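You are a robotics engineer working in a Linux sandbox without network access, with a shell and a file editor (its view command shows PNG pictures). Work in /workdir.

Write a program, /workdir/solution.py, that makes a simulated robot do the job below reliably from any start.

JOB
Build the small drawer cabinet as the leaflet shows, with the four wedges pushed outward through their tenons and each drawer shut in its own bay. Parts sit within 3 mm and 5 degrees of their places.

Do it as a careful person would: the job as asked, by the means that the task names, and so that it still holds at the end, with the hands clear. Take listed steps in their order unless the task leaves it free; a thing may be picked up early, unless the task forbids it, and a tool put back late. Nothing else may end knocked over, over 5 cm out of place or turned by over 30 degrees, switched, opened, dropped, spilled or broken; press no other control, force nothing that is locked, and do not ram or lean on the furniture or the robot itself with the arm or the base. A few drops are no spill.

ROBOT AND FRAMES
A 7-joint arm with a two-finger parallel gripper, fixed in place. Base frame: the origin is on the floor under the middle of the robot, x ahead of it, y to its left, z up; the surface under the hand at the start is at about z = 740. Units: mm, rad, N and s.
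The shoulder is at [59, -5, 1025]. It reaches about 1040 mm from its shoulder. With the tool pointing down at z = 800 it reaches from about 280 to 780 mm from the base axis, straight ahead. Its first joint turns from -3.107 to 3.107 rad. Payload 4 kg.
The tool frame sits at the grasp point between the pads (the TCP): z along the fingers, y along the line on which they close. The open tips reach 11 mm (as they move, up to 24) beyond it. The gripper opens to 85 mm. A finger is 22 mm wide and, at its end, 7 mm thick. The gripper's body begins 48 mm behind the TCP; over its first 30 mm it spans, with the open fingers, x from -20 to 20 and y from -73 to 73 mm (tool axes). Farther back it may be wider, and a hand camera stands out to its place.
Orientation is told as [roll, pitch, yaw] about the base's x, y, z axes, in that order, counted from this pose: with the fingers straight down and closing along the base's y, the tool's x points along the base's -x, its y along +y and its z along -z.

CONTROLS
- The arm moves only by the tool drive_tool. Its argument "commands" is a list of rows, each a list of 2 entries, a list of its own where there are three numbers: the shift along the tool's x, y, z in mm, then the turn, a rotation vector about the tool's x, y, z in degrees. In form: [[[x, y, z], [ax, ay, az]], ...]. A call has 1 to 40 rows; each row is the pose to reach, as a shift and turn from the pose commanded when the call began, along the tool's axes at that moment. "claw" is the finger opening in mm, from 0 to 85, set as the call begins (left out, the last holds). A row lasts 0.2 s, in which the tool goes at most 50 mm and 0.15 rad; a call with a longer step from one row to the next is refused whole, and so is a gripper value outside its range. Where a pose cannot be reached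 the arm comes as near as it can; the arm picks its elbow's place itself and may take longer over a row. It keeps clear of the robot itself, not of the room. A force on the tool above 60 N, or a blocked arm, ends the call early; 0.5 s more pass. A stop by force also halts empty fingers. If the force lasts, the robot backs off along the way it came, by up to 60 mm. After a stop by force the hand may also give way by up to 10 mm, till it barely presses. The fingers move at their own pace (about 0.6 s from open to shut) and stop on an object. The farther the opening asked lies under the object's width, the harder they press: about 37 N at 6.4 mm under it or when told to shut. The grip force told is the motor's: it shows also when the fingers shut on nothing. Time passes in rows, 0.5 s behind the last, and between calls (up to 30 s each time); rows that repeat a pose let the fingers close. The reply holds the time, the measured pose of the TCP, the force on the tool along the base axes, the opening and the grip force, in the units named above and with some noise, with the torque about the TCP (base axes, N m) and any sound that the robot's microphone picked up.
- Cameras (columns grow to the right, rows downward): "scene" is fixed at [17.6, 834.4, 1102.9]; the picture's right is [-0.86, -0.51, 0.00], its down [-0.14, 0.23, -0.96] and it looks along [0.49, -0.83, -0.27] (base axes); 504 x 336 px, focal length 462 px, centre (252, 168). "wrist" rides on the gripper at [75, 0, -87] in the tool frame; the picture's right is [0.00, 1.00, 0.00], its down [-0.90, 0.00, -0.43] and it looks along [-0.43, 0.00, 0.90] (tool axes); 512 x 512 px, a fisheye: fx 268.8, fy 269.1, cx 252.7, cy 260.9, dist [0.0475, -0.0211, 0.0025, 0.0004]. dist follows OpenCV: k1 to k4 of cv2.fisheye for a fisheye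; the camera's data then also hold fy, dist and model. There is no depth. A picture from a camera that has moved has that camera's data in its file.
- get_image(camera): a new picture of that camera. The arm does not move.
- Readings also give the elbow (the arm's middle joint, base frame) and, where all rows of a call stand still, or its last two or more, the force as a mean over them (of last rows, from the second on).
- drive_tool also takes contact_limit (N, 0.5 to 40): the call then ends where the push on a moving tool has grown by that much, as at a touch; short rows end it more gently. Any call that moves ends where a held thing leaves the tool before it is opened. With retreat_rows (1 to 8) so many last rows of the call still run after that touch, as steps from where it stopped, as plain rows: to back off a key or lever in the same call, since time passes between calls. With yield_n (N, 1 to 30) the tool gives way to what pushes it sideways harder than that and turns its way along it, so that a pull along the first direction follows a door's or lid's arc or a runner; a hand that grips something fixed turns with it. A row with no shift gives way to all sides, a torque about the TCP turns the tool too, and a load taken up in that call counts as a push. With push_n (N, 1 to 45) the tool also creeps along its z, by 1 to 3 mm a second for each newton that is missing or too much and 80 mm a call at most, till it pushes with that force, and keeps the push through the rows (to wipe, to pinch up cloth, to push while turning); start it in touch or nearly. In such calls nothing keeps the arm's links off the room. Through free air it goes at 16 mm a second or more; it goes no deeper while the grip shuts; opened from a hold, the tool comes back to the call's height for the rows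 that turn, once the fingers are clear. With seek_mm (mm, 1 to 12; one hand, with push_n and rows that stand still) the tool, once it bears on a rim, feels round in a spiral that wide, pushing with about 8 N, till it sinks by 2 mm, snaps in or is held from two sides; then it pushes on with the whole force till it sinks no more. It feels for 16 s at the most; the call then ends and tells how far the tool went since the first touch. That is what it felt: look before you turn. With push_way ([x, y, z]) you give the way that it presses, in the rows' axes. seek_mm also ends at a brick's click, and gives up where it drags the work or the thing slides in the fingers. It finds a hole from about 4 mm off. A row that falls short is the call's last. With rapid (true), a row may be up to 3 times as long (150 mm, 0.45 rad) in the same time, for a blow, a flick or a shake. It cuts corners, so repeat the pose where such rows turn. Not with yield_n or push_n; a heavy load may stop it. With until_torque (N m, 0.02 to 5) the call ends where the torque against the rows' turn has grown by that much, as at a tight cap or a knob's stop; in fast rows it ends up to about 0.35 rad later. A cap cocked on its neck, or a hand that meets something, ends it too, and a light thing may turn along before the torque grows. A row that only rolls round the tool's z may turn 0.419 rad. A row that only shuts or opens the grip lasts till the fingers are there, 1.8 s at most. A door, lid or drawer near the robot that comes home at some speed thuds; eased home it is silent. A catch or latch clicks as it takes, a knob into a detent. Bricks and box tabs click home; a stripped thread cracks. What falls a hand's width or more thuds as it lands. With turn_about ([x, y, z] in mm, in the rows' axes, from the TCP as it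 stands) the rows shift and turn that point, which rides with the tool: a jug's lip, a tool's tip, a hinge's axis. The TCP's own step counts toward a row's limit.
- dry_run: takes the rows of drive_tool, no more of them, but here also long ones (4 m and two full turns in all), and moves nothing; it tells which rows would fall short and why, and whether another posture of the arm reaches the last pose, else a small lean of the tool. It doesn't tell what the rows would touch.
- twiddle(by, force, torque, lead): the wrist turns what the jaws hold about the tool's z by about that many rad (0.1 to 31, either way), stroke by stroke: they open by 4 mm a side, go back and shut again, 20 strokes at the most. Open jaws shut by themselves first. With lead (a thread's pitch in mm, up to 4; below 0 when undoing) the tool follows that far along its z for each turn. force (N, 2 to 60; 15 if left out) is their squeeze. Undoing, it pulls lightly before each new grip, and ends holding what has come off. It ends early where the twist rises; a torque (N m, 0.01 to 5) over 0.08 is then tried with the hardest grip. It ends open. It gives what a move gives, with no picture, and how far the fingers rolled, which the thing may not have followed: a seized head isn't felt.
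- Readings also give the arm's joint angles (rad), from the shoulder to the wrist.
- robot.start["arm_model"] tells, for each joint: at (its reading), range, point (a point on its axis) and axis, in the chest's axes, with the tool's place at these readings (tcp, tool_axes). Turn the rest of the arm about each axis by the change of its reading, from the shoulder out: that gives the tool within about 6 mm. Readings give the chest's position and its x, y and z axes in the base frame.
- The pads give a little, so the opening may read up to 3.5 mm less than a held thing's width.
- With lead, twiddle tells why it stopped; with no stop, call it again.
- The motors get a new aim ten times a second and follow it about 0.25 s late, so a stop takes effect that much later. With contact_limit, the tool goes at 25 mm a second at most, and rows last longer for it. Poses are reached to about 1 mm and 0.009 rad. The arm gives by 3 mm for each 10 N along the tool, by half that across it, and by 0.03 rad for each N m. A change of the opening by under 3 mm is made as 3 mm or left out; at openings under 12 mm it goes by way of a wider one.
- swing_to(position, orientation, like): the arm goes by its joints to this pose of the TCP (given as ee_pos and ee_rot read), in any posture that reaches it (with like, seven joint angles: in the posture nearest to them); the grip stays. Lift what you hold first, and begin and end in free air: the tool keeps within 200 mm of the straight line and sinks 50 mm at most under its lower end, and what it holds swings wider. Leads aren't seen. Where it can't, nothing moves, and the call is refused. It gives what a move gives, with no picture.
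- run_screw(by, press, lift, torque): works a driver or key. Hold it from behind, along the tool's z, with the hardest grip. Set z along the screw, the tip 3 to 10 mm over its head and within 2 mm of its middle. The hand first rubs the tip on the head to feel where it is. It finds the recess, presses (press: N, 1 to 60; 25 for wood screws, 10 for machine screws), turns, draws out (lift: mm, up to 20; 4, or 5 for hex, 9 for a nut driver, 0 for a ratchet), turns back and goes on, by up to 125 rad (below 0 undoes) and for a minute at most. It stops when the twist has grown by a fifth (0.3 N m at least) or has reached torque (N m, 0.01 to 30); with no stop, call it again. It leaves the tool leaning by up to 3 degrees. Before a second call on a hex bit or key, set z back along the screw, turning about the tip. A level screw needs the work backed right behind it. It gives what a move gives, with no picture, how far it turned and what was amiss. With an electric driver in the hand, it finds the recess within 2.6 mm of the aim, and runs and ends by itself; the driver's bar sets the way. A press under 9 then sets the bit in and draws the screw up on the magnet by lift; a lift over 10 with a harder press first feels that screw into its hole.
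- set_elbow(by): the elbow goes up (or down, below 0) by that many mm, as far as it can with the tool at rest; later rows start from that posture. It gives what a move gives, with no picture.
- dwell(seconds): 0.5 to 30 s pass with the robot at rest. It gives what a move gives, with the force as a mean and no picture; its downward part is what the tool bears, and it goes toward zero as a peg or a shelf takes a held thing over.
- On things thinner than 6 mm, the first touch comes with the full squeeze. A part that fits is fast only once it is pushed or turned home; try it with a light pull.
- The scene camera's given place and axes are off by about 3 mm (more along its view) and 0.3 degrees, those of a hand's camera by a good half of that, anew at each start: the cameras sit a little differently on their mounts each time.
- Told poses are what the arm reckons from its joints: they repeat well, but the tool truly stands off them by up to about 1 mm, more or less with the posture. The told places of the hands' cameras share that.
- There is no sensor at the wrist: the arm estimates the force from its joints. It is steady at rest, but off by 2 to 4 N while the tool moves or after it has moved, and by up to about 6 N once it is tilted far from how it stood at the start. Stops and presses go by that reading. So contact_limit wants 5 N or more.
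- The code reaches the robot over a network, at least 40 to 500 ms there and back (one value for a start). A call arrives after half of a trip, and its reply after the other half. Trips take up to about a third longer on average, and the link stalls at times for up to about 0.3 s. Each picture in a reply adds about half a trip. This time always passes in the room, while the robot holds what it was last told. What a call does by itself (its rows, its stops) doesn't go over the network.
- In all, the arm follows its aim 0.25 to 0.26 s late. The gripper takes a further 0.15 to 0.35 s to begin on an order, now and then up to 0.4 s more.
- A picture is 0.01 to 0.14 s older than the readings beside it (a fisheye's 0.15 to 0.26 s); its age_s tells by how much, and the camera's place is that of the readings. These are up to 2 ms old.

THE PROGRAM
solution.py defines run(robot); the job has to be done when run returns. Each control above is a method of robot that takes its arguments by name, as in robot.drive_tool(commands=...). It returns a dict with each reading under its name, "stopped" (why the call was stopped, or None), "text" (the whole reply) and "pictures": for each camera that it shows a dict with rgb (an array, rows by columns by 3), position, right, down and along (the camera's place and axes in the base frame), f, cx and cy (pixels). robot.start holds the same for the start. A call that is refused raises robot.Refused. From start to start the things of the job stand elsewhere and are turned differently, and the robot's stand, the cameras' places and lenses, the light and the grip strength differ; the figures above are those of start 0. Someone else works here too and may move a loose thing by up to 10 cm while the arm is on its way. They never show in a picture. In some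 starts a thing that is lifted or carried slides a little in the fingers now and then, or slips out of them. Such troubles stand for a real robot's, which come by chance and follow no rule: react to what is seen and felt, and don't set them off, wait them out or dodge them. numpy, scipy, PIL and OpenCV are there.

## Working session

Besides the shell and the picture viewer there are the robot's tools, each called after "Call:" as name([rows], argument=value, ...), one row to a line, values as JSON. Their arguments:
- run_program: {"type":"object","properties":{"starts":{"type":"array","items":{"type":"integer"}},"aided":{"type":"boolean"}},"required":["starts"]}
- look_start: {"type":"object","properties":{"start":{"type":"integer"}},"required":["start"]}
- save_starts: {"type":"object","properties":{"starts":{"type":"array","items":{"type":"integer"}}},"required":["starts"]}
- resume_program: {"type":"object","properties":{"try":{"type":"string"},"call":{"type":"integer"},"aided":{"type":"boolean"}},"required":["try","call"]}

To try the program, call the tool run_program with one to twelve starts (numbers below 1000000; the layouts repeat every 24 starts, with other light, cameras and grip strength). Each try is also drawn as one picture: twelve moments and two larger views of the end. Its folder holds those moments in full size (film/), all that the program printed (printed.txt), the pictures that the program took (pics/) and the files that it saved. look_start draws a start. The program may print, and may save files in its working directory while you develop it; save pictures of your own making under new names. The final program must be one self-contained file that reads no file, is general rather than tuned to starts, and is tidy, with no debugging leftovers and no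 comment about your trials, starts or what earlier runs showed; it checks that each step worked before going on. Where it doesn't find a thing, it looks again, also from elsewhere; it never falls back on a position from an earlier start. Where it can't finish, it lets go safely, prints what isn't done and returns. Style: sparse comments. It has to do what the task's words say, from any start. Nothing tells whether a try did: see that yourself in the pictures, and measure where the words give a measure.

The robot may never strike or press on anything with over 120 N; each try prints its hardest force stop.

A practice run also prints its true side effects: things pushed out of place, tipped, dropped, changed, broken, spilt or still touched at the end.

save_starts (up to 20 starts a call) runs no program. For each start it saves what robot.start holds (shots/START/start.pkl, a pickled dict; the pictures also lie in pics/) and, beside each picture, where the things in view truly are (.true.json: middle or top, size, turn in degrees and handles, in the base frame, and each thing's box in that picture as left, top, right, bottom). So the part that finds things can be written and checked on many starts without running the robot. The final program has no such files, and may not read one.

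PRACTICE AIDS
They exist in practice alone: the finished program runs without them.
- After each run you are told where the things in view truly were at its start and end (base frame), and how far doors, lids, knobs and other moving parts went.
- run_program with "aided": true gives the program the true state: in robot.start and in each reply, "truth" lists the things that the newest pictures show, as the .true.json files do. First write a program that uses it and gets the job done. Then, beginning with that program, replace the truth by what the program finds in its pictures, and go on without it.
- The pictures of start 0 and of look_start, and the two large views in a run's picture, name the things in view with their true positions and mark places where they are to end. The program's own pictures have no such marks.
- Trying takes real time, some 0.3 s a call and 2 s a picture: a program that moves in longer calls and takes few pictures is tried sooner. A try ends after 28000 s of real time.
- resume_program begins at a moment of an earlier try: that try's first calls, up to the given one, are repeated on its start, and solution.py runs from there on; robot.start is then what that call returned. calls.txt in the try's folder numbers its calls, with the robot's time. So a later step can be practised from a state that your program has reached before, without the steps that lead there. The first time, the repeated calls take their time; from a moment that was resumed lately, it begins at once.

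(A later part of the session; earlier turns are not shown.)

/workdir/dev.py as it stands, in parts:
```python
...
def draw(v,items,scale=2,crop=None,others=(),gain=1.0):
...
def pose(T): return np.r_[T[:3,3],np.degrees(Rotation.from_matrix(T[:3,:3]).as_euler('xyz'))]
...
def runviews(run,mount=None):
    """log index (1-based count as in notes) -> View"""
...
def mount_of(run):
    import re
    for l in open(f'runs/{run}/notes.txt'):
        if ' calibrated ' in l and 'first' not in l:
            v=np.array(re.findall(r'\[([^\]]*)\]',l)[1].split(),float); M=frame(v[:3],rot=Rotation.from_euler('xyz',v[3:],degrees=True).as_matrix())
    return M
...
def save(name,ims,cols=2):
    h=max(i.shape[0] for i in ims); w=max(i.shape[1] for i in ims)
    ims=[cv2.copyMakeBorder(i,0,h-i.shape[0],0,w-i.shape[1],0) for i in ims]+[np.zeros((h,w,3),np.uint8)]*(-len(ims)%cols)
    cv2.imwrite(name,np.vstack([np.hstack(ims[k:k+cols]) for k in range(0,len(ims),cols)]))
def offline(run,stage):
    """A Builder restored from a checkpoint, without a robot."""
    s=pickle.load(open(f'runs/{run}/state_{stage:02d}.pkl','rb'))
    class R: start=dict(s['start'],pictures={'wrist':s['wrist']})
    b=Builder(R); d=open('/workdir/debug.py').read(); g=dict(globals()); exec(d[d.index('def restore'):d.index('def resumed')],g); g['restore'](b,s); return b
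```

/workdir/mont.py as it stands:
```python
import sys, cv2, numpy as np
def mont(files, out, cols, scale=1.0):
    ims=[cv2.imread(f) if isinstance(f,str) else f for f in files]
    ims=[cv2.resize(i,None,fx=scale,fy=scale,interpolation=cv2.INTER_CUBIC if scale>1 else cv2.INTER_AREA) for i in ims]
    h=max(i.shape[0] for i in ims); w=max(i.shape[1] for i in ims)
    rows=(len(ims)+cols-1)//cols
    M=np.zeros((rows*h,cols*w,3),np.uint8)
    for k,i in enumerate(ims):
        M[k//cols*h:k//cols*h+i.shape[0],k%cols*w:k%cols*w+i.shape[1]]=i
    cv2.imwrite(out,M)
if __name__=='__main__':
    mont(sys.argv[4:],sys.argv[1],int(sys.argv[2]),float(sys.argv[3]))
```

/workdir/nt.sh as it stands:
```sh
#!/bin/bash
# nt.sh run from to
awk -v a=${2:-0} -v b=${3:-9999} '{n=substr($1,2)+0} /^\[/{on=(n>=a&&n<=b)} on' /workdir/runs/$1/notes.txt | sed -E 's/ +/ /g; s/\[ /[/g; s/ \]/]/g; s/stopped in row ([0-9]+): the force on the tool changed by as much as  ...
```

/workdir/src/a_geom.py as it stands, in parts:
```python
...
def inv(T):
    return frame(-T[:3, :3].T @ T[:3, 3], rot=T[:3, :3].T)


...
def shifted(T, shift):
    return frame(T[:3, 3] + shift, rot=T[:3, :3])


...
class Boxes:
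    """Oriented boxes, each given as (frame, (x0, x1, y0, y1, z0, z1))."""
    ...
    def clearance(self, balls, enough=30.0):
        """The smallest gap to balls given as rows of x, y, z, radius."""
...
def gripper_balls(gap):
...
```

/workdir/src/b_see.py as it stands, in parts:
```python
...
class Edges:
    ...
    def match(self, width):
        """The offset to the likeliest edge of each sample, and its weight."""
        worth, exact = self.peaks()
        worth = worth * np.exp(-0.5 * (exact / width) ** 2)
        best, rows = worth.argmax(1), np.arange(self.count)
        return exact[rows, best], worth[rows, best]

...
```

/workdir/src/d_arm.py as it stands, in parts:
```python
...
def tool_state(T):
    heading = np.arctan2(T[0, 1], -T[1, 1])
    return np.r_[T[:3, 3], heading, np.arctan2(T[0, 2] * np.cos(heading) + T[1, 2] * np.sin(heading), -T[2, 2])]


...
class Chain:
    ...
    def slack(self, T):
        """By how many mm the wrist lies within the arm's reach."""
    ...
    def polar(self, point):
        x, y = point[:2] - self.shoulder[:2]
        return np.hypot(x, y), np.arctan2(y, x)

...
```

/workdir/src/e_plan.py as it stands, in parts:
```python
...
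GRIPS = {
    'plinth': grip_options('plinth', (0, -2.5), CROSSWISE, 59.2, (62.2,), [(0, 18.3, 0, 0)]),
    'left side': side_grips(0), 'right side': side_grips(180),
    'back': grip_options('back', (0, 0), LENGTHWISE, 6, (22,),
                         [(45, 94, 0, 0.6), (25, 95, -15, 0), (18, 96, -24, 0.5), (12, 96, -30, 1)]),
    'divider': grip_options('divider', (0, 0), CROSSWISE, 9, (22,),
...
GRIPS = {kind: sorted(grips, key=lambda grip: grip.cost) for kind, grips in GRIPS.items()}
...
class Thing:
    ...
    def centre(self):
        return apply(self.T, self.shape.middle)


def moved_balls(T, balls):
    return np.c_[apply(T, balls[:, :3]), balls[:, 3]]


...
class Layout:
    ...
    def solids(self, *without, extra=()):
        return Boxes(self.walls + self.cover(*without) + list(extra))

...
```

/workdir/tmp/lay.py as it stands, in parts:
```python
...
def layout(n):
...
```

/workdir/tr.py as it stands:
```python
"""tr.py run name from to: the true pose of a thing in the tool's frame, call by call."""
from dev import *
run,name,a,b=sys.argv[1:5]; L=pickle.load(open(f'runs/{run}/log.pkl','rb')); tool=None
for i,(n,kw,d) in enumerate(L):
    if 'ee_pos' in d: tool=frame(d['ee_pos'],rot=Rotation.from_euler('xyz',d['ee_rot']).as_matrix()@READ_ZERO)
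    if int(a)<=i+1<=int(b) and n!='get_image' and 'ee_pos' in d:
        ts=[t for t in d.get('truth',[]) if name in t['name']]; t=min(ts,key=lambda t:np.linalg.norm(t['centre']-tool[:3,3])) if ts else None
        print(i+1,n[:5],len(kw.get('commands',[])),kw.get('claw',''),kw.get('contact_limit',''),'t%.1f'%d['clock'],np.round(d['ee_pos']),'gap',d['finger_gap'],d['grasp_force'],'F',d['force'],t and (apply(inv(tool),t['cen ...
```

```bash
cd /workdir && W=200 ./nt.sh 022_start3 0 60 | head -24; W=230 ./nt.sh 022_start9 84 101 | grep -v 'follow [^d]'
```

```text
[4 9] calibrated 0.89 [-1 -0.3 2.67 0.09 0.1 0.22]
[8 15] find kit [(0.5, 0.08, 469), (0.49, 0.08, 1011), (0.48, 0.4, 2097), (0.42, 0.06, 765), (0.4, 0.05, 626), (0.38, 0.09, 839), (0.34, 0.05, 588), (0.34, 0.06, 748)]
[16 28] find plinth [(0.89, 0.86, 1008), (0.85, 0.61, 1002), (0.5, 0.51, 874)]
[18 32] follow plinth 0.85 332 [-0.18 -0.31 -0.48 0 0 0.03] err [0.5 -0.4 -0.3] -0 t0
[18 32] inspect plinth 0.85 0.18 err [0.5 -0.4 -0.3] -0 t0
[18 32] height 739.6584897442916
[18 32] find top [(0.88, 0.9, 798), (0.5, 0.11, 804), (0.5, 0.31, 770)]
[18 32] find shelf [(0.86, 0.49, 682), (0.57, 0.69, 744), (0.47, 0.34, 731), (0.46, 0.21, 683)]
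[18 32] find blue drawer [(0.81, 0.68, 345)]
[18 32] find red drawer [(0.81, 0.61, 387)]
[18 32] find yellow drawer [(0.95, 0.53, 416), (0.26, 0.25, 501)]
[18 32] find wedge [(1.0, 0.78, 212), (0.96, 0.72, 168), (0.93, 0.8, 204), (0.91, 0.73, 236), (0.72, 0.5, 188), (0.66, 0.3, 63)]
[19 41] elbow 59 8 [-0.72 0.86 -0.85 2.23 0 -0.11 1.1] [-0.37 0.68 -0.34 2.24 1.26 -0.41 -0.26] [0.17 0.41 0.65 -0.21 -0.03 -0.11]
[22 50] elbow 22 10 [1.49 0.66 0.82 1.13 2.55 -1.16 -2.79] [1.39 0.62 0.58 1.13 2.73 -1.11 -2.89] [0.23 -0.04 -0.09 -0.09 0.04 -0.03]
[25 56] elbow 31 7 [1.1 0.69 0.94 1.13 2.45 -1.2 -2.73] [0.91 0.61 0.51 1.13 2.78 -1.1 -2.92] [0.34 0 0.17 -0.06 0.17 -0.13]
[28 61] elbow 29 8 [0.73 0.69 0.92 1.13 2.46 -1.2 -2.74] [0.57 0.61 0.54 1.13 2.75 -1.11 -2.9] [-0.28 0.13 0.02 0.2 0.03 -0.04]
[30 63] find shelf [(0.54, 0.72, 538), (0.44, 0.36, 546)]
[31 66] elbow 25 8 [0.48 0.68 0.87 1.13 2.51 -1.18 -2.77] [0.34 0.61 0.54 1.12 2.75 -1.11 -2.91] [-0.31 0.23 -0.1 -0.06 -0.13 -0.06]
[34 76] elbow 47 8 [1.62 0.52 1.48 1.58 2.58 -1.44 -2.57] [1.37 0.29 0.92 1.57 2.88 -1.3 -2.88] [0.98 -0.25 -0.04 0.12 0.13 0.12]
[36 79] find shelf [(0.53, 0.72, 538), (0.44, 0.36, 546)]
[46 95] find shelf [(0.52, 0.68, 677), (0.44, 0.3, 700)]
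[49 103] elbow 29 7 [0.27 0.8 0.88 0.95 2.56 -1.59 -2.81] [0.11 0.73 0.47 0.94 2.84 -1.52 -2.97] [0.27 0.06 -0.32 -0.17 0.13 0.01]
[52 108] elbow 29 8 [0.51 0.81 0.88 0.95 2.55 -1.6 -2.81] [0.38 0.74 0.51 0.94 2.81 -1.53 -2.96] [0.22 -0.45 -0.4 -0 0.04 0.1]
[55 114] elbow 28 10 [0.85 0.8 0.87 0.94 2.56 -1.6 -2.82] [0.73 0.74 0.54 0.94 2.79 -1.54 -2.94] [0.31 -0.22 -0.63 -0.07 0 -0.]
[84 174] gripped divider gap 8.7 off [0.27 0.59 0.24 -0.07 0.09 -0.01] F [3.3 1.3 1.8]
[87 185] held divider 0.21 0.24 56 [0.35 -1.18 -0 -0 0 -0.04] [0.42 -1.6 -0 -0 0 -0.04] err [-0.9 -0.2 2.] 0 t3 nominal err [-0.4 0.9 2.] 0 t3
[87 185] cabinet 0.66 0.66 305 [0.23 -0.19 -0.46 -0.13] [0.24 -0.18 -0.15] err [-0.6 -0.1 -0.5] -0 t0
[89 187] held divider 0.21 0.22 56 [0.05 -1.6 0 0 0 -0.03] [0.07 -1.75 0 0 0 -0.02] err [-1.7 -1 2.] -0 t3 nominal err [-0.7 0.1 2.] 0 t3
[89 187] cabinet 0.61 0.61 275 [-0.09 -0.29 -0.71 -0.13] [-0.1 -0.32 -0.17] err [-0.9 0.1 -0.7] -0 t0
[90 188] ready bottom divider [0.45 0.62 -0.35 -0.1 0 -0.02] F [2.6 0.8 2.1]
[91 190] stop touch row 7 off 9.2 0.1 [1.4 0.9 3.4] [0.68 0.66 0.36 2.14 -2 0.45 2.28]
[92 190] held divider 0.11 0.15 56 [-0.33 1.02 -0 -0 -0 0.01] [-0.34 1.69 -0 -0 -0 0.02] err [-0.2 1.7 2.6] -0 t4 nominal err [-0.7 0.7 2.6] -0 t4
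[92 190] cabinet 0.59 0.59 274 [0.05 0.26 -0.69 -0.2] [0.05 0.28 -0.24] err [-0.4 0.4 -0.7] -0 t0
[92 190] pushed False F [1.4 0.9 3.4] missing [-0.4 0.9 -8.97] lean [0.07 -0.06 0.] err [-0.7 0.7 2.6] -0 t4
[96 199] overlook 0.68 826 [-0.19 0.23 -0.02] err [-0.6 0.5 0.] 0 t0
[96 199] seated bottom divider 0.44 0.73 136 [0.95 0.07 0.46 -0.41 0.08 0.25] [-0.21 -3.97 3.52 -6.94 0.12 -0.67] err [0.5 2.8 -3.5] 0 t7
[98 206] overlook 0.58 568 [0.83 -0.24 -0.22] err [-0.2 -0.2 0.] -0 t0
[98 206] seated bottom divider 0.44 0.66 108 [0.84 -0.43 0.28 -0.48 0.14 0.73] [0.46 -4.56 1.37 -6.49 -0.06 -0.19] err [0.8 2 -3.5] -0 t7
[98 206] REDO
[100 211] follow divider 0.68 52 [-0.71 0.78 0 -0 0 0.25] err [-0.1 1.4 -2.4] -0 t7
[100 211] TROUBLE something is in the way of the divider ~~~~~~~~~^^^^^^^^^^^^^
```

```bash
cd /workdir && cat > tmp/t.py <<'E'
from dev import *
for st in (0,2,3,9,13):
    b=offline('022_start5',st); L=b.layout
    w=min((t for t in L.things if t.kind=='wedge'),key=lambda t:np.linalg.norm(t.centre[:2]-(730,338)))
    print(st,pose(inv(L.room)@w.T),pose(inv(L.cabinet.T)@w.T), 'r',b.chain.polar(w.centre)[0].round())
    S=L.solids(w); E=Boxes(L.walls)
    for g in GRIPS['wedge'][::2]:
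        if g.opening==24 or 1:
            poses=[w.T@shifted(g.T,o) for o in (25*Z,g.away,0*Z)]
            sl=min(b.chain.slack(T) for T in poses); cl=S.clearance(np.vstack([moved_balls(T,gripper_balls(g.opening)) for T in poses]))
            if st in (0,3,13) and sl>-30: print('   ',np.degrees(tool_state(g.T)[3:]).round(),g.opening,round(sl),round(cl,1))
print([ (pose(inv(L.room)@T)[:2]) for T,b in L.furniture[4:]])
E
./r tmp/t.py; grep -E 'wedge \[|fetch' runs/022_start5/notes.txt | head -8 | cut -c1-150;  ./r tr.py 022_start7 shelf 186 196 | cut -c1-200; W=230 ./nt.sh 022_start7 183 197 | grep -v 'follow'
```

```text
0 [342.68 131.18   0.     0.     0.    58.32] [-10.34 175.49   0.     0.     0.    73.99] r 751.0
    [90.  0.] 24 -25 -9.1
    [90. 25.] 24 -6 -23.5
    [90. 40.] 24 -6 -18.4
    [90. 40.] 18 -6 -18.4
    [-90.   0.] 24 -25 -9.1
    [-90.   0.] 18 -25 -9.7
2 [342.68 131.18   0.     0.     0.    58.32] [ -7.48 175.17   0.     0.     0.    73.48] r 751.0
3 [341.91 130.29   0.     0.     0.    57.03] [ -8.29 174.46   0.     0.     0.    72.27] r 750.0
    [90.  0.] 24 -24 2.4
    [90. 25.] 24 -2 2.1
    [90. 40.] 24 1 0.1
    [90. 40.] 18 1 2.1
    [-90.   0.] 24 -24 2.4
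    [-90.   0.] 18 -24 2.1
9 [341.91 130.29   0.     0.     0.    57.03] [ -9.75 174.39   0.     0.     0.    72.23] r 750.0
13 [341.91 130.29   0.     0.     0.    57.03] [ -8.   173.14   0.     0.     0.    71.99] r 750.0
    [90.  0.] 24 -24 2.4
    [90. 25.] 24 -2 2.1
    [90. 40.] 24 1 0.1
    [90. 40.] 18 1 2.1
    [-90.   0.] 24 -24 2.4
    [-90.   0.] 18 -24 2.1
[array([440., 235.]), array([480., 225.]), array([520., 220.]), array([560., 220.]), array([600., 215.]), array([640., 215.]), array([680., 215.]), array([720., 210.]), array([760., 205.]), array([800., 205.]), array([840., 210.])]
[18 32] find wedge [(0.99, 0.69, 228), (0.94, 0.74, 207), (0.93, 0.66, 144), (0.66, 0.69, 234)]
[18 32] wedge [342.68 131.18   0.     0.     0.    58.32] true?
[18 32] wedge [ 334.23 -182.87    0.      0.      0.   -113.17] err [ 1.7 -1.9  0. ] -0 tilt 0
[18 32] wedge [ 214.2  -163.79    0.      0.      0.     20.97] err [2.1 1.3 0. ] 179 tilt 0
[18 32] wedge [ 402.99 -222.78    0.      0.      0.    -81.77] err [0.3 0.3 0. ] 1 tilt 0
[229 490] == wedge [  0.   -16.    26.5    1.57   0.  ] 24 0
[245 520] ready wedge [-0.49 -0.18 -0.06  0.12  0.11 -0.18] F [1.8 2.1 0.8]
[255 538] == wedge [  0.   -16.    26.5    1.57   0.  ] 24 0
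187 drive 5   t388.1 [389. 401. 898.] gap 5.6 27.6 F [-0.4, 0.8, -1.1] ([11.1, -36.4, 24.2], [357.0, 380.0, 874.0], 141.0, 1) 
189 drive 4   t390.0 [389. 401. 898.] gap 5.6 27.7 F [-0.3, 0.7, -1.0] ([11.1, -36.3, 24.1], [357.0, 380.0, 874.0], 141.0, 1) 
190 drive 10  9.0 t392.6 [377. 388. 898.] gap 5.6 27.8 F [0.0, 0.9, -0.7] ([10.5, -35.9, 24.5], [346.0, 367.0, 874.0], 141.0, 1) 
192 drive 16  12.0 t396.9 [336. 337. 898.] gap 5.6 27.0 F [1.7, 0.6, -3.8] ([11.5, -35.7, 25.3], [304.0, 317.0, 873.0], 141.0, 1) 
194 drive 1 14.0  t398.6 [336. 337. 899.] gap 14.0 0.0 F [2.6, 0.4, 0.4] ([11.5, -35.7, 27.5], [304.0, 317.0, 872.0], 141.0, 0) 
195 drive 7   t400.5 [345. 349. 942.] gap 14.0 0.1 F [-1.1, -1.8, -0.2] ([10.9, -50.1, 70.5], [304.0, 317.0, 872.0], 141.0, 0) 
196 drive 16   t404.5 [ 310.  326. 1041.] gap 14.0 0.1 F [0.5, 1.0, -1.0] ([48.1, 0.4, 161.9], [304.0, 317.0, 872.0], 141.0, 0) 
[186 386] held shelf 0.69 0.7 134 [-0.7 0.08 -1.67 -0.03 0.58 -0.06] [-0.78 0.1 -2.04 0 0.24 -0.05] err [-0.9 -0.3 -1.7] 0 t0 nominal err [-1.3 0.2 -0.] 0 t0
[186 386] cabinet 0.64 0.65 296 [0.24 0.13 -0.41 0.14] [0.27 0.08 0.27] err [-0.4 0.5 -0.4] 0 t0
[188 388] held shelf 0.73 0.74 134 [-0.68 0.1 -1.66 -0.03 0.57 -0.05] [-0.78 0.1 -2.11 0.01 0.11 -0.04] err [-0.8 0.6 -1.8] -0 t1 nominal err [-1.1 1.1 -0.2] -0 t1
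[188 388] cabinet 0.6 0.6 217 [0.73 0.08 -0.33 0.17] [0.77 0.02 0.42] err [-0.7 0.9 -0.3] 0 t0
[189 390] ready upper shelf [-0.8 -0.25 -0.02 -0.02 -0 -0.26] F [-0.3 0.7 -1.]
[191 393] held shelf 0.74 0.76 132 [-0.68 0.12 -1.89 -0.04 0.63 -0.08] [-0.78 0.13 -2.32 -0.01 0.24 -0.07] err [-1.3 0.3 -1.9] -0 t1 nominal err [-1.6 0.8 -0.] -0 t1
[191 393] cabinet 0.68 0.67 181 [0.23 -0.29 -0.2 0.08] [0.28 -0.27 0.3] err [-0.1 0.8 -0.2] 0 t0
[191 393] pushed True F [0 0.9 -0.7] missing [-0.16 -0.42 0.23] lean [0.11 -0.14 -0.02] err [-1.3 0.3 -1.9] -0 t1
[193 397] held shelf 0.66 0.74 117 [0.61 0.07 0.16 -0.01 -0.14 -0.05] [-0.97 0.1 -2.44 -0.01 1.05 -0.06] err [-1.7 0.7 0.9] -0 t1 nominal err [-1.2 0.4 0.7] -0 t1
[193 397] cabinet 0.56 0.57 167 [0.52 0.1 -0.26 0.08] [0.52 0.06 0.15] err [-0.6 0.7 -0.3] 0 t0
[193 397] pushed True F [1.7 0.6 -3.8] missing [0.44 -0.05 0.98] lean [0.13 -0.1 -0.05] err [-0.7 -0.2 -1.7] -0 t1
[197 404] overlook 0.6 944 [0.43 0.21 0.23] err [-0.6 0.6 0.] 1 t0
[197 404] seated upper shelf 0.73 0.75 194 [-0.27 -0.36 -0.51 0.07 -0.1 0.08] [-0.35 -0.18 -1.11 0.05 -0.12 0.07] err [-0.8 0.2 0.5] -0 t0
[197 404] CHECKPOINT 8 calls 196
```

```bash
cd /workdir && cat > mv.py <<'E'
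"""Calls in which the plinth or a thing that isn't held moved."""
from dev import *
for run in sys.argv[1:]:
    run=os.path.basename(run); L=pickle.load(open(f'runs/{run}/log.pkl','rb')); last=None; out=[]
    for i,(n,kw,d) in enumerate(L):
        p=[t for t in d.get('truth',[]) if t['name']=='cabinet plinth']
        if p:
            now=np.r_[p[0]['centre'],p[0]['yaw']]
            if last is not None and np.abs(now-last).max()>2: out.append(f"{i+1}:{n[:5]}{kw.get('contact_limit','')} {(now-last).astype(int).tolist()}")
            if last is None or np.abs(now-last).max()>2: last=now
    print(run,*out)
E
./r mv.py runs/022_* runs/018_*; W=230 ./nt.sh 022_start7 383 410 | grep -v 'follow'
```

```text
022_start0 71:drive [0, 0, 60, 0] 72:drive [-20, -26, -15, 40] 74:drive [0, 0, -21, 0] 75:drive12.0 [0, 0, -24, 0]
022_start2
022_start3
022_start5
022_start6
022_start7 388:drive9.0 [-1, -3, 0, -2] 470:drive12.0 [-11, -12, 0, 6] 478:drive12.0 [-8, -11, 0, 8] 486:drive12.0 [-4, -7, 0, 4]
022_start8
022_start9
018_start0
018_start1
018_start3
018_start5
018_start9 80:drive12.0 [1, 5, 0, 2]
[384 842] held blue drawer 0.8 0.83 205 [-0.01 3.96 -1.03 0.87 0 0.02] [-0.01 4.57 -1.17 1.03 0 0.02] err [-1.5 0.2 -1.5] -0 t0 nominal err [0.8 3.1 -0.4] -0 t0
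[384 842] cabinet 0.48 0.59 84 [-0.55 -0.22 -0.24 -0.05] [-3.8 -4.94 1.47] err [0.2 0.6 -0.2] 1 t0
[386 843] held blue drawer 0.8 0.84 205 [-0.01 3.96 -1.05 0.86 0.01 0.02] [-0.01 4.58 -1.19 1.02 0 0.03] err [-1.4 0.3 -1.4] -0 t1 nominal err [0.8 3.2 -0.1] -0 t1
[386 843] cabinet 0.56 0.6 89 [0.04 -0.02 -0.04 0.01] [-1.73 -5.22 3.14] err [5.6 2.2 -0.] 2 t0
[387 845] ready blue drawer [-0.34 0.11 -0.7 0.09 0.05 0.23] F [-0.3 1.1 1.5]
[389 848] held blue drawer 0.81 0.85 168 [-0.03 3.36 -1.32 0.26 0.01 0.03] [-0.01 4.24 -1.35 0.65 -0 0.03] err [-0.8 0.6 -1.8] 0 t1 nominal err [1.2 3.2 -0.4] 0 t1
[389 848] cabinet 0.5 0.6 143 [-1.14 0.56 0.02 -0.07] [-0.61 2.45 -1.33] err [6.2 2 0.] 3 t0
[389 848] pushed True F [-0.1 1.2 -1.5] missing [-2.14 4.95 -0.17] lean [-0.1 0.11 -0.03] err [-0.8 0.6 -1.8] 0 t1
[392 851] held blue drawer 0.8 0.83 205 [-0.01 3.97 -1.07 0.84 0 0.02] [-0.01 4.59 -1.21 0.99 0 0.03] err [-1.5 0.5 -1.] 0 t1 nominal err [0.8 3.4 0.3] 0 t1
[392 851] cabinet 0.5 0.58 94 [0.23 -0.27 -0.05 -0.02] [-1.97 -6.65 3.64] err [4.6 1.2 -0.] 2 t0
[393 853] ready blue drawer [-0.19 0.14 -0 0.08 0.07 0.2] F [0.5 0.4 -1.2]
[395 856] held blue drawer 0.81 0.85 168 [-0.02 3.4 -1.32 0.28 0 0.03] [-0.02 4.21 -1.39 0.58 -0.01 0.04] err [-0.9 0.3 -1.4] -0 t1 nominal err [1.2 2.8 0.] -0 t1
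[395 856] cabinet 0.54 0.62 138 [-0.32 0.5 0.09 -0.07] [0.03 1.97 -1.12] err [6.6 1.3 0.1] 3 t0
[395 856] pushed True F [3.8 2 -0.6] missing [-0.7 2.89 -0.44] lean [-0.07 0.11 -0.04] err [-0.9 0.3 -1.4] -0 t1
[397 859] held blue drawer 0.79 0.84 128 [0.01 3.24 -1.18 0.34 -0.01 0.02] [-0 4.07 -1.22 0.68 -0.02 0.02] err [-0.2 0.2 -1.6] -1 t1 nominal err [1.7 2.6 -0.4] -1 t1
[397 859] cabinet 0.48 0.49 183 [-1.33 0.71 -0.16 -0.08] [-1.38 0.97 -0.37] err [7.2 1.5 -0.2] 3 t0
[397 859] pushed True F [-1.2 4.1 -2.2] missing [-3.05 1.46 -0.49] lean [0.05 0.1 -0.11] err [-0.2 0.2 -1.6] -1 t1
[400 865] elbow 55 1 [0.47 1.17 -0.88 0.99 0.7 1.68 -0.31] [0.76 1.01 -0.07 1.01 0.09 1.53 0.06] [-0.02 0.13 -0.56 0.08 -0.06 -0.07]
[401 867] shut [0 -60.53 31.29 -1.57 -0.52] 26 -37.462286735439704
[405 876] overlook 0.63 1052 [3.32 6.63 -3.] err [-0.1 -0.2 0.] -0 t0
[405 876] seated blue drawer 0.58 0.71 41 [-0.68 0.22 0.06 0.01 -0.03 -0.05] [-0.88 5.94 0.21 0.02 0.01 -0.11] err [-5.3 -6.9 0.] -2 t0
[407 883] overlook 0.48 645 [0.65 0.46 0.12] err [-0.9 -0.1 0.] -0 t0
[407 883] seated blue drawer 0.39 0.73 52 [-0.97 -0.19 0.05 -0.09 -0.02 -0.1] [0.22 -8.7 -0.22 0.36 -0 0.74] err [-6 -6.7 0.] -2 t0
[407 883] REDO
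[408 884] elbow 19 9 [1 0.91 0.64 1.01 -0.41 1.7 -2.86] [0.93 0.88 0.45 1.01 -0.29 1.67 -2.94] [-0.35 -0.03 -0.56 0.02 -0.09 -0.05]
[409 892] shut [0 -60.53 31.29 -1.57 -0.52] 26 -8.695448358198462
```

```bash
cd /workdir && W=200 ./nt.sh 022_start7 464 490 | grep -v 'follow\|held'; cat > tmp/z.py <<'E'
from dev import *
V,L=runviews('022_start7',mount_of('022_start7')); b=offline('022_start7',14); c=b.layout.cabinet
save('tmp/z.png',[draw(V[k],[(c.shape,c.T)],1 if 0 else 1,gain=1.4) for k in (384,386,397,469)],2)
im=cv2.imread('tmp/z.png'); cv2.imwrite('tmp/z.png',cv2.resize(im,None,fx=1.2,fy=1.2))
print(pose(c.T))
E
sed -i "s/v=np.array(re.findall(r'\\\\\[(\[^\\\\\]\]\*)\\\\\]',l)\[1\].split(),float)/v=np.array(re.findall(r'\\\\[([^\\\\]]*)\\\\]',l)[1].split(),float)/" dev.py; ./r tmp/z.py
```

```text
[464 1015] cabinet 0.44 0.48 122 [0.37 0.12 -0.22 -0.04] [0.83 -1.28 -1.13] err [-0.5 -0.2 -0.2] -0 t0
[466 1016] cabinet 0.38 0.48 127 [-0 0.33 -0.1 -0.09] [10.25 -11.06 -1.38] err [-0.4 -0.6 -0.1] -0 t0
[467 1018] ready yellow drawer [-0.28 -0.37 0.4 -0.07 0.1 -0.19] F [-0.2 1.8 0.]
[469 1021] cabinet 0.44 0.49 211 [-0.16 0.37 0.05 -0.03] [0.12 1.64 1.34] err [-0.4 14.4 0.1] -2 t0
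[469 1021] pushed True F [1.5 2.2 -1.5] missing [-0.09 1.24 0.21] lean [0.12 -0.04 -0.06] err [0.1 -0 -1.1] -1 t1
[471 1024] cabinet 0.22 0.41 270 [0.53 0.53 0.12 0.02] [-1.53 12.85 3.62] err [8 24.7 0.1] -9 t0
[471 1024] pushed True F [2.3 2.4 -0.8] missing [2.22 17.86 -0.53] lean [0.11 -0.02 -0.07] err [-0.2 -0.1 -1.3] 0 t0
[474 1028] cabinet 0.39 0.51 141 [0.1 -0.53 -0.11 0.08] [1.71 1.38 4.39] err [1.2 14.8 -0.1] -5 t0
[475 1030] ready yellow drawer [0.25 0.05 -0.01 0.08 0.19 -0.06] F [0.3 1.5 0.4]
[477 1033] cabinet 0.45 0.49 199 [0.56 1.52 0.13 -0.11] [0.27 2.3 0.1] err [-2.6 13.5 0.1] -1 t0
[477 1033] pushed True F [1.8 1 -2.] missing [0.81 1.34 0.75] lean [0.03 0.11 -0.11] err [-0.9 -0.6 -1.6] 0 t1
[479 1035] cabinet 0.15 0.42 250 [-0.04 -0.08 0.13 0.05] [-0.49 12.54 2.5] err [6.8 25.5 0.1] -9 t0
[479 1035] pushed True F [2.5 2.1 -1.] missing [1.53 15.81 -0.49] lean [-0.04 0.13 -0.08] err [-1.2 -0.2 -1.5] 0 t0
[482 1040] cabinet 0.54 0.55 128 [-0.43 -0.38 -0.02 -0.02] [-0.14 -1.1 -0.31] err [0.4 15 -0.] -6 t0
[483 1041] ready yellow drawer [-0.22 -0.28 -0.19 0.24 -0.31 0.18] F [-0.2 0.7 -0.2]
[485 1044] cabinet 0.48 0.49 207 [-0.32 -0.21 0.06 0.08] [-0.62 0.23 0.39] err [0.2 15 0.1] -6 t0
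[485 1044] pushed True F [-0.1 1.9 -0.5] missing [-0.02 0.7 0.33] lean [-0.3 -0.01 0.18] err [-0.6 -0.1 -1.2] 0 t1
[487 1046] cabinet 0.26 0.42 247 [0.31 -0.07 0.08 0.14] [-1.24 9.9 4.64] err [3.6 22.2 0.1] -10 t0
[487 1046] pushed True F [2.8 5.3 1.3] missing [3.04 17.47 -0.76] lean [-0.33 0.01 0.18] err [-0.7 -0.8 -1.3] -0 t0
[490 1050] cabinet 0.44 0.51 119 [-0.08 -0.22 -0.06 0.06] [3.4 0.09 4.38] err [-0.4 13.2 -0.1] -6 t0
[299.6  312.74 740.     0.     0.   140.68]
```

View /workdir/tmp/z.png

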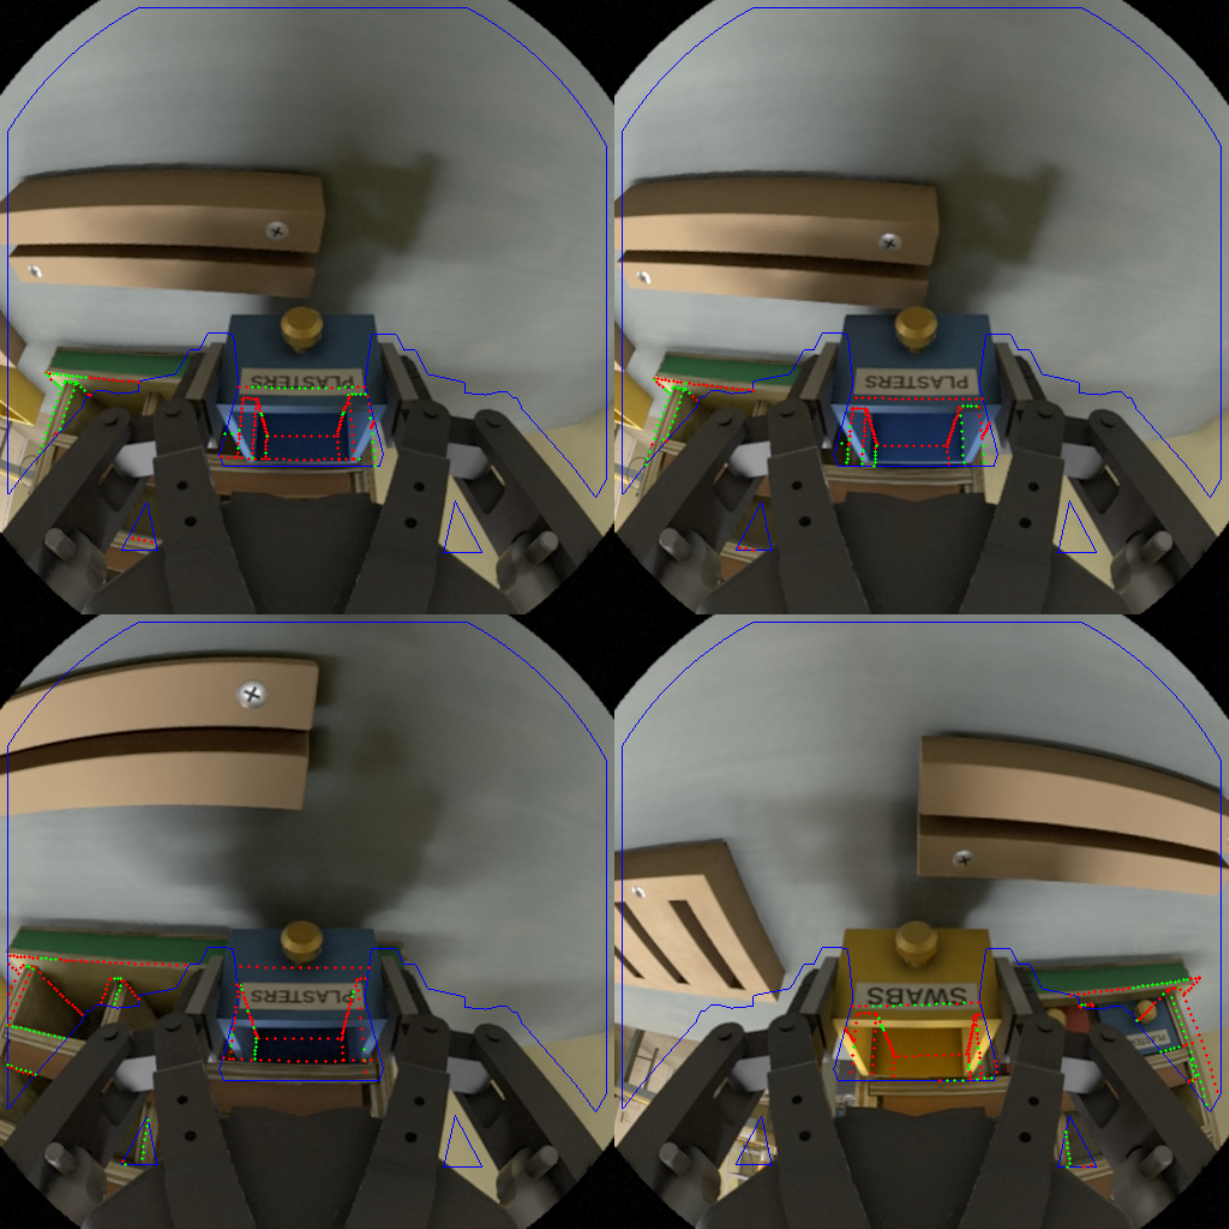

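```bash
cd /workdir && cat > tmp/t.py <<'E'
import re,glob,numpy as np
rows=[]
for f in glob.glob('runs/01[78]_*/notes.txt')+glob.glob('runs/022_*/notes.txt'):
    seat='';prev=''
    for l in open(f):
        if ' == ' in l: seat=' '.join(l.split('==')[1].split('[')[0].split())
        m=re.match(r'\[(\d+) \d+\] cabinet ([\d.]+) ([\d.]+) (\d+) \[([^\]]*)\] \[([^\]]*)\] err \[([^\]]*)\]',l)
        if m:
            a,b,n=float(m[2]),float(m[3]),int(m[4]); t=np.array(m[5].split(),float); w=np.array(m[6].split(),float); e=np.array(m[7].split(),float)
            rows.append((f[5:16],m[1],seat,a,b,n,t,w,np.hypot(*e[:2])))
print(len(rows))
for r in rows:
    if r[5]>=60 and (r[3]<0.85*r[4] or r[3]<0.33) and not (r[0]=='022_start7/' and int(r[1])>384): print(*r[:6],r[6][:2],r[7],round(r[8],1))
import collections
d=collections.defaultdict(list)
for r in rows:
    if r[8]<4: d[r[2].split()[-1]].append((r[3],r[5],r[8]))
for k,v in d.items(): v=np.array(v); print(k,len(v),'score',np.percentile(v[:,0],[5,50]).round(2),'count',np.percentile(v[:,1],[5,50]),'err',np.percentile(v[:,2],[50,95]).round(1))
E
./r tmp/t.py
```

```text
535
017_start10 85 back 0.24 0.38 383 [0.04 0.63] [ 1.81  1.76 -0.88] 3.9
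017_start10 90 back 0.24 0.24 293 [ 0.19 -0.26] [ 0.22 -0.27 -0.11] 1.0
017_start9/ 232 wedge 0.23 0.52 97 [-0.12  0.46] [-6.21 -1.39 -0.78] 1.1
017_start9/ 234 wedge 0.46 0.55 84 [-0.07  0.99] [-0.75  1.47  0.85] 5.7
017_start9/ 288 blue drawer 0.37 0.45 90 [-1.11  0.65] [-3.09 -0.93  0.08] 2.6
018_start1/ 82 back 0.13 0.68 228 [1.16 0.43] [ 1.99  2.06 -0.31] 2.2
018_start1/ 133 lower shelf 0.28 0.64 389 [-0.1   1.06] [2.59 1.65 0.15] 2.1
018_start1/ 154 lower divider 0.31 0.49 675 [0.29 0.59] [0.71 1.95 0.35] 1.2
018_start1/ 304 wedge 0.39 0.51 219 [0.93 1.54] [1.01 2.21 0.01] 0.4
018_start1/ 363 blue drawer 0.42 0.51 81 [-0.    0.84] [ 1.43  3.39 -0.15] 1.2
018_start1/ 365 blue drawer 0.39 0.5 91 [0.28 0.74] [-1.04  0.05  1.8 ] 1.0
018_start1/ 370 blue drawer 0.46 0.59 177 [-0.52 -0.24] [ 1.73  2.09 -2.36] 3.0
018_start1/ 373 blue drawer 0.4 0.48 86 [0.34 0.56] [ 2.36 -7.94  0.61] 1.1
018_start1/ 396 red drawer 0.49 0.58 75 [ 0.12 -0.51] [ 0.36 -2.78  0.17] 0.9
018_start9/ 81 back 0.17 0.57 330 [-1.46  0.25] [-2.56  7.83  1.6 ] 7.5
018_start9/ 153 back 0.29 0.3 208 [0.33 0.07] [0.38 0.19 0.18] 0.8
018_start9/ 198 back 0.27 0.28 207 [0.4  0.37] [0.45 0.56 0.2 ] 0.9
018_start9/ 225 back 0.25 0.25 211 [ 0.18 -0.04] [ 0.19 -0.    0.08] 1.3
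022_start7/ 384 blue drawer 0.48 0.59 84 [-0.55 -0.22] [-3.8  -4.94  1.47] 0.6
022_start6/ 73 back 0.26 0.56 203 [0.53 0.66] [ 1.29  1.66 -0.04] 1.1
022_start2/ 73 back 0.29 0.29 191 [0.25 0.  ] [0.27 0.03 0.03] 2.2
022_start9/ 73 back 0.29 0.59 208 [0.38 0.95] [ 1.56  0.81 -0.53] 0.9
side 102 score [0.82 0.87] count [194.05 252.  ] err [0.9 1.8]
back 94 score [0.27 0.64] count [184.9 391.5] err [1.  2.2]
divider 112 score [0.48 0.58] count [250.65 365.5 ] err [0.7 1.3]
shelf 64 score [0.44 0.62] count [ 86.15 254.  ] err [0.8 1.7]
top 24 score [0.   0.54] count [ 0. 28.] err [1.2 2.6]
wedge 89 score [0.45 0.58] count [ 97. 219.] err [0.9 2.2]
drawer 26 score [0.38 0.48] count [ 76. 125.] err [1. 3.]
```

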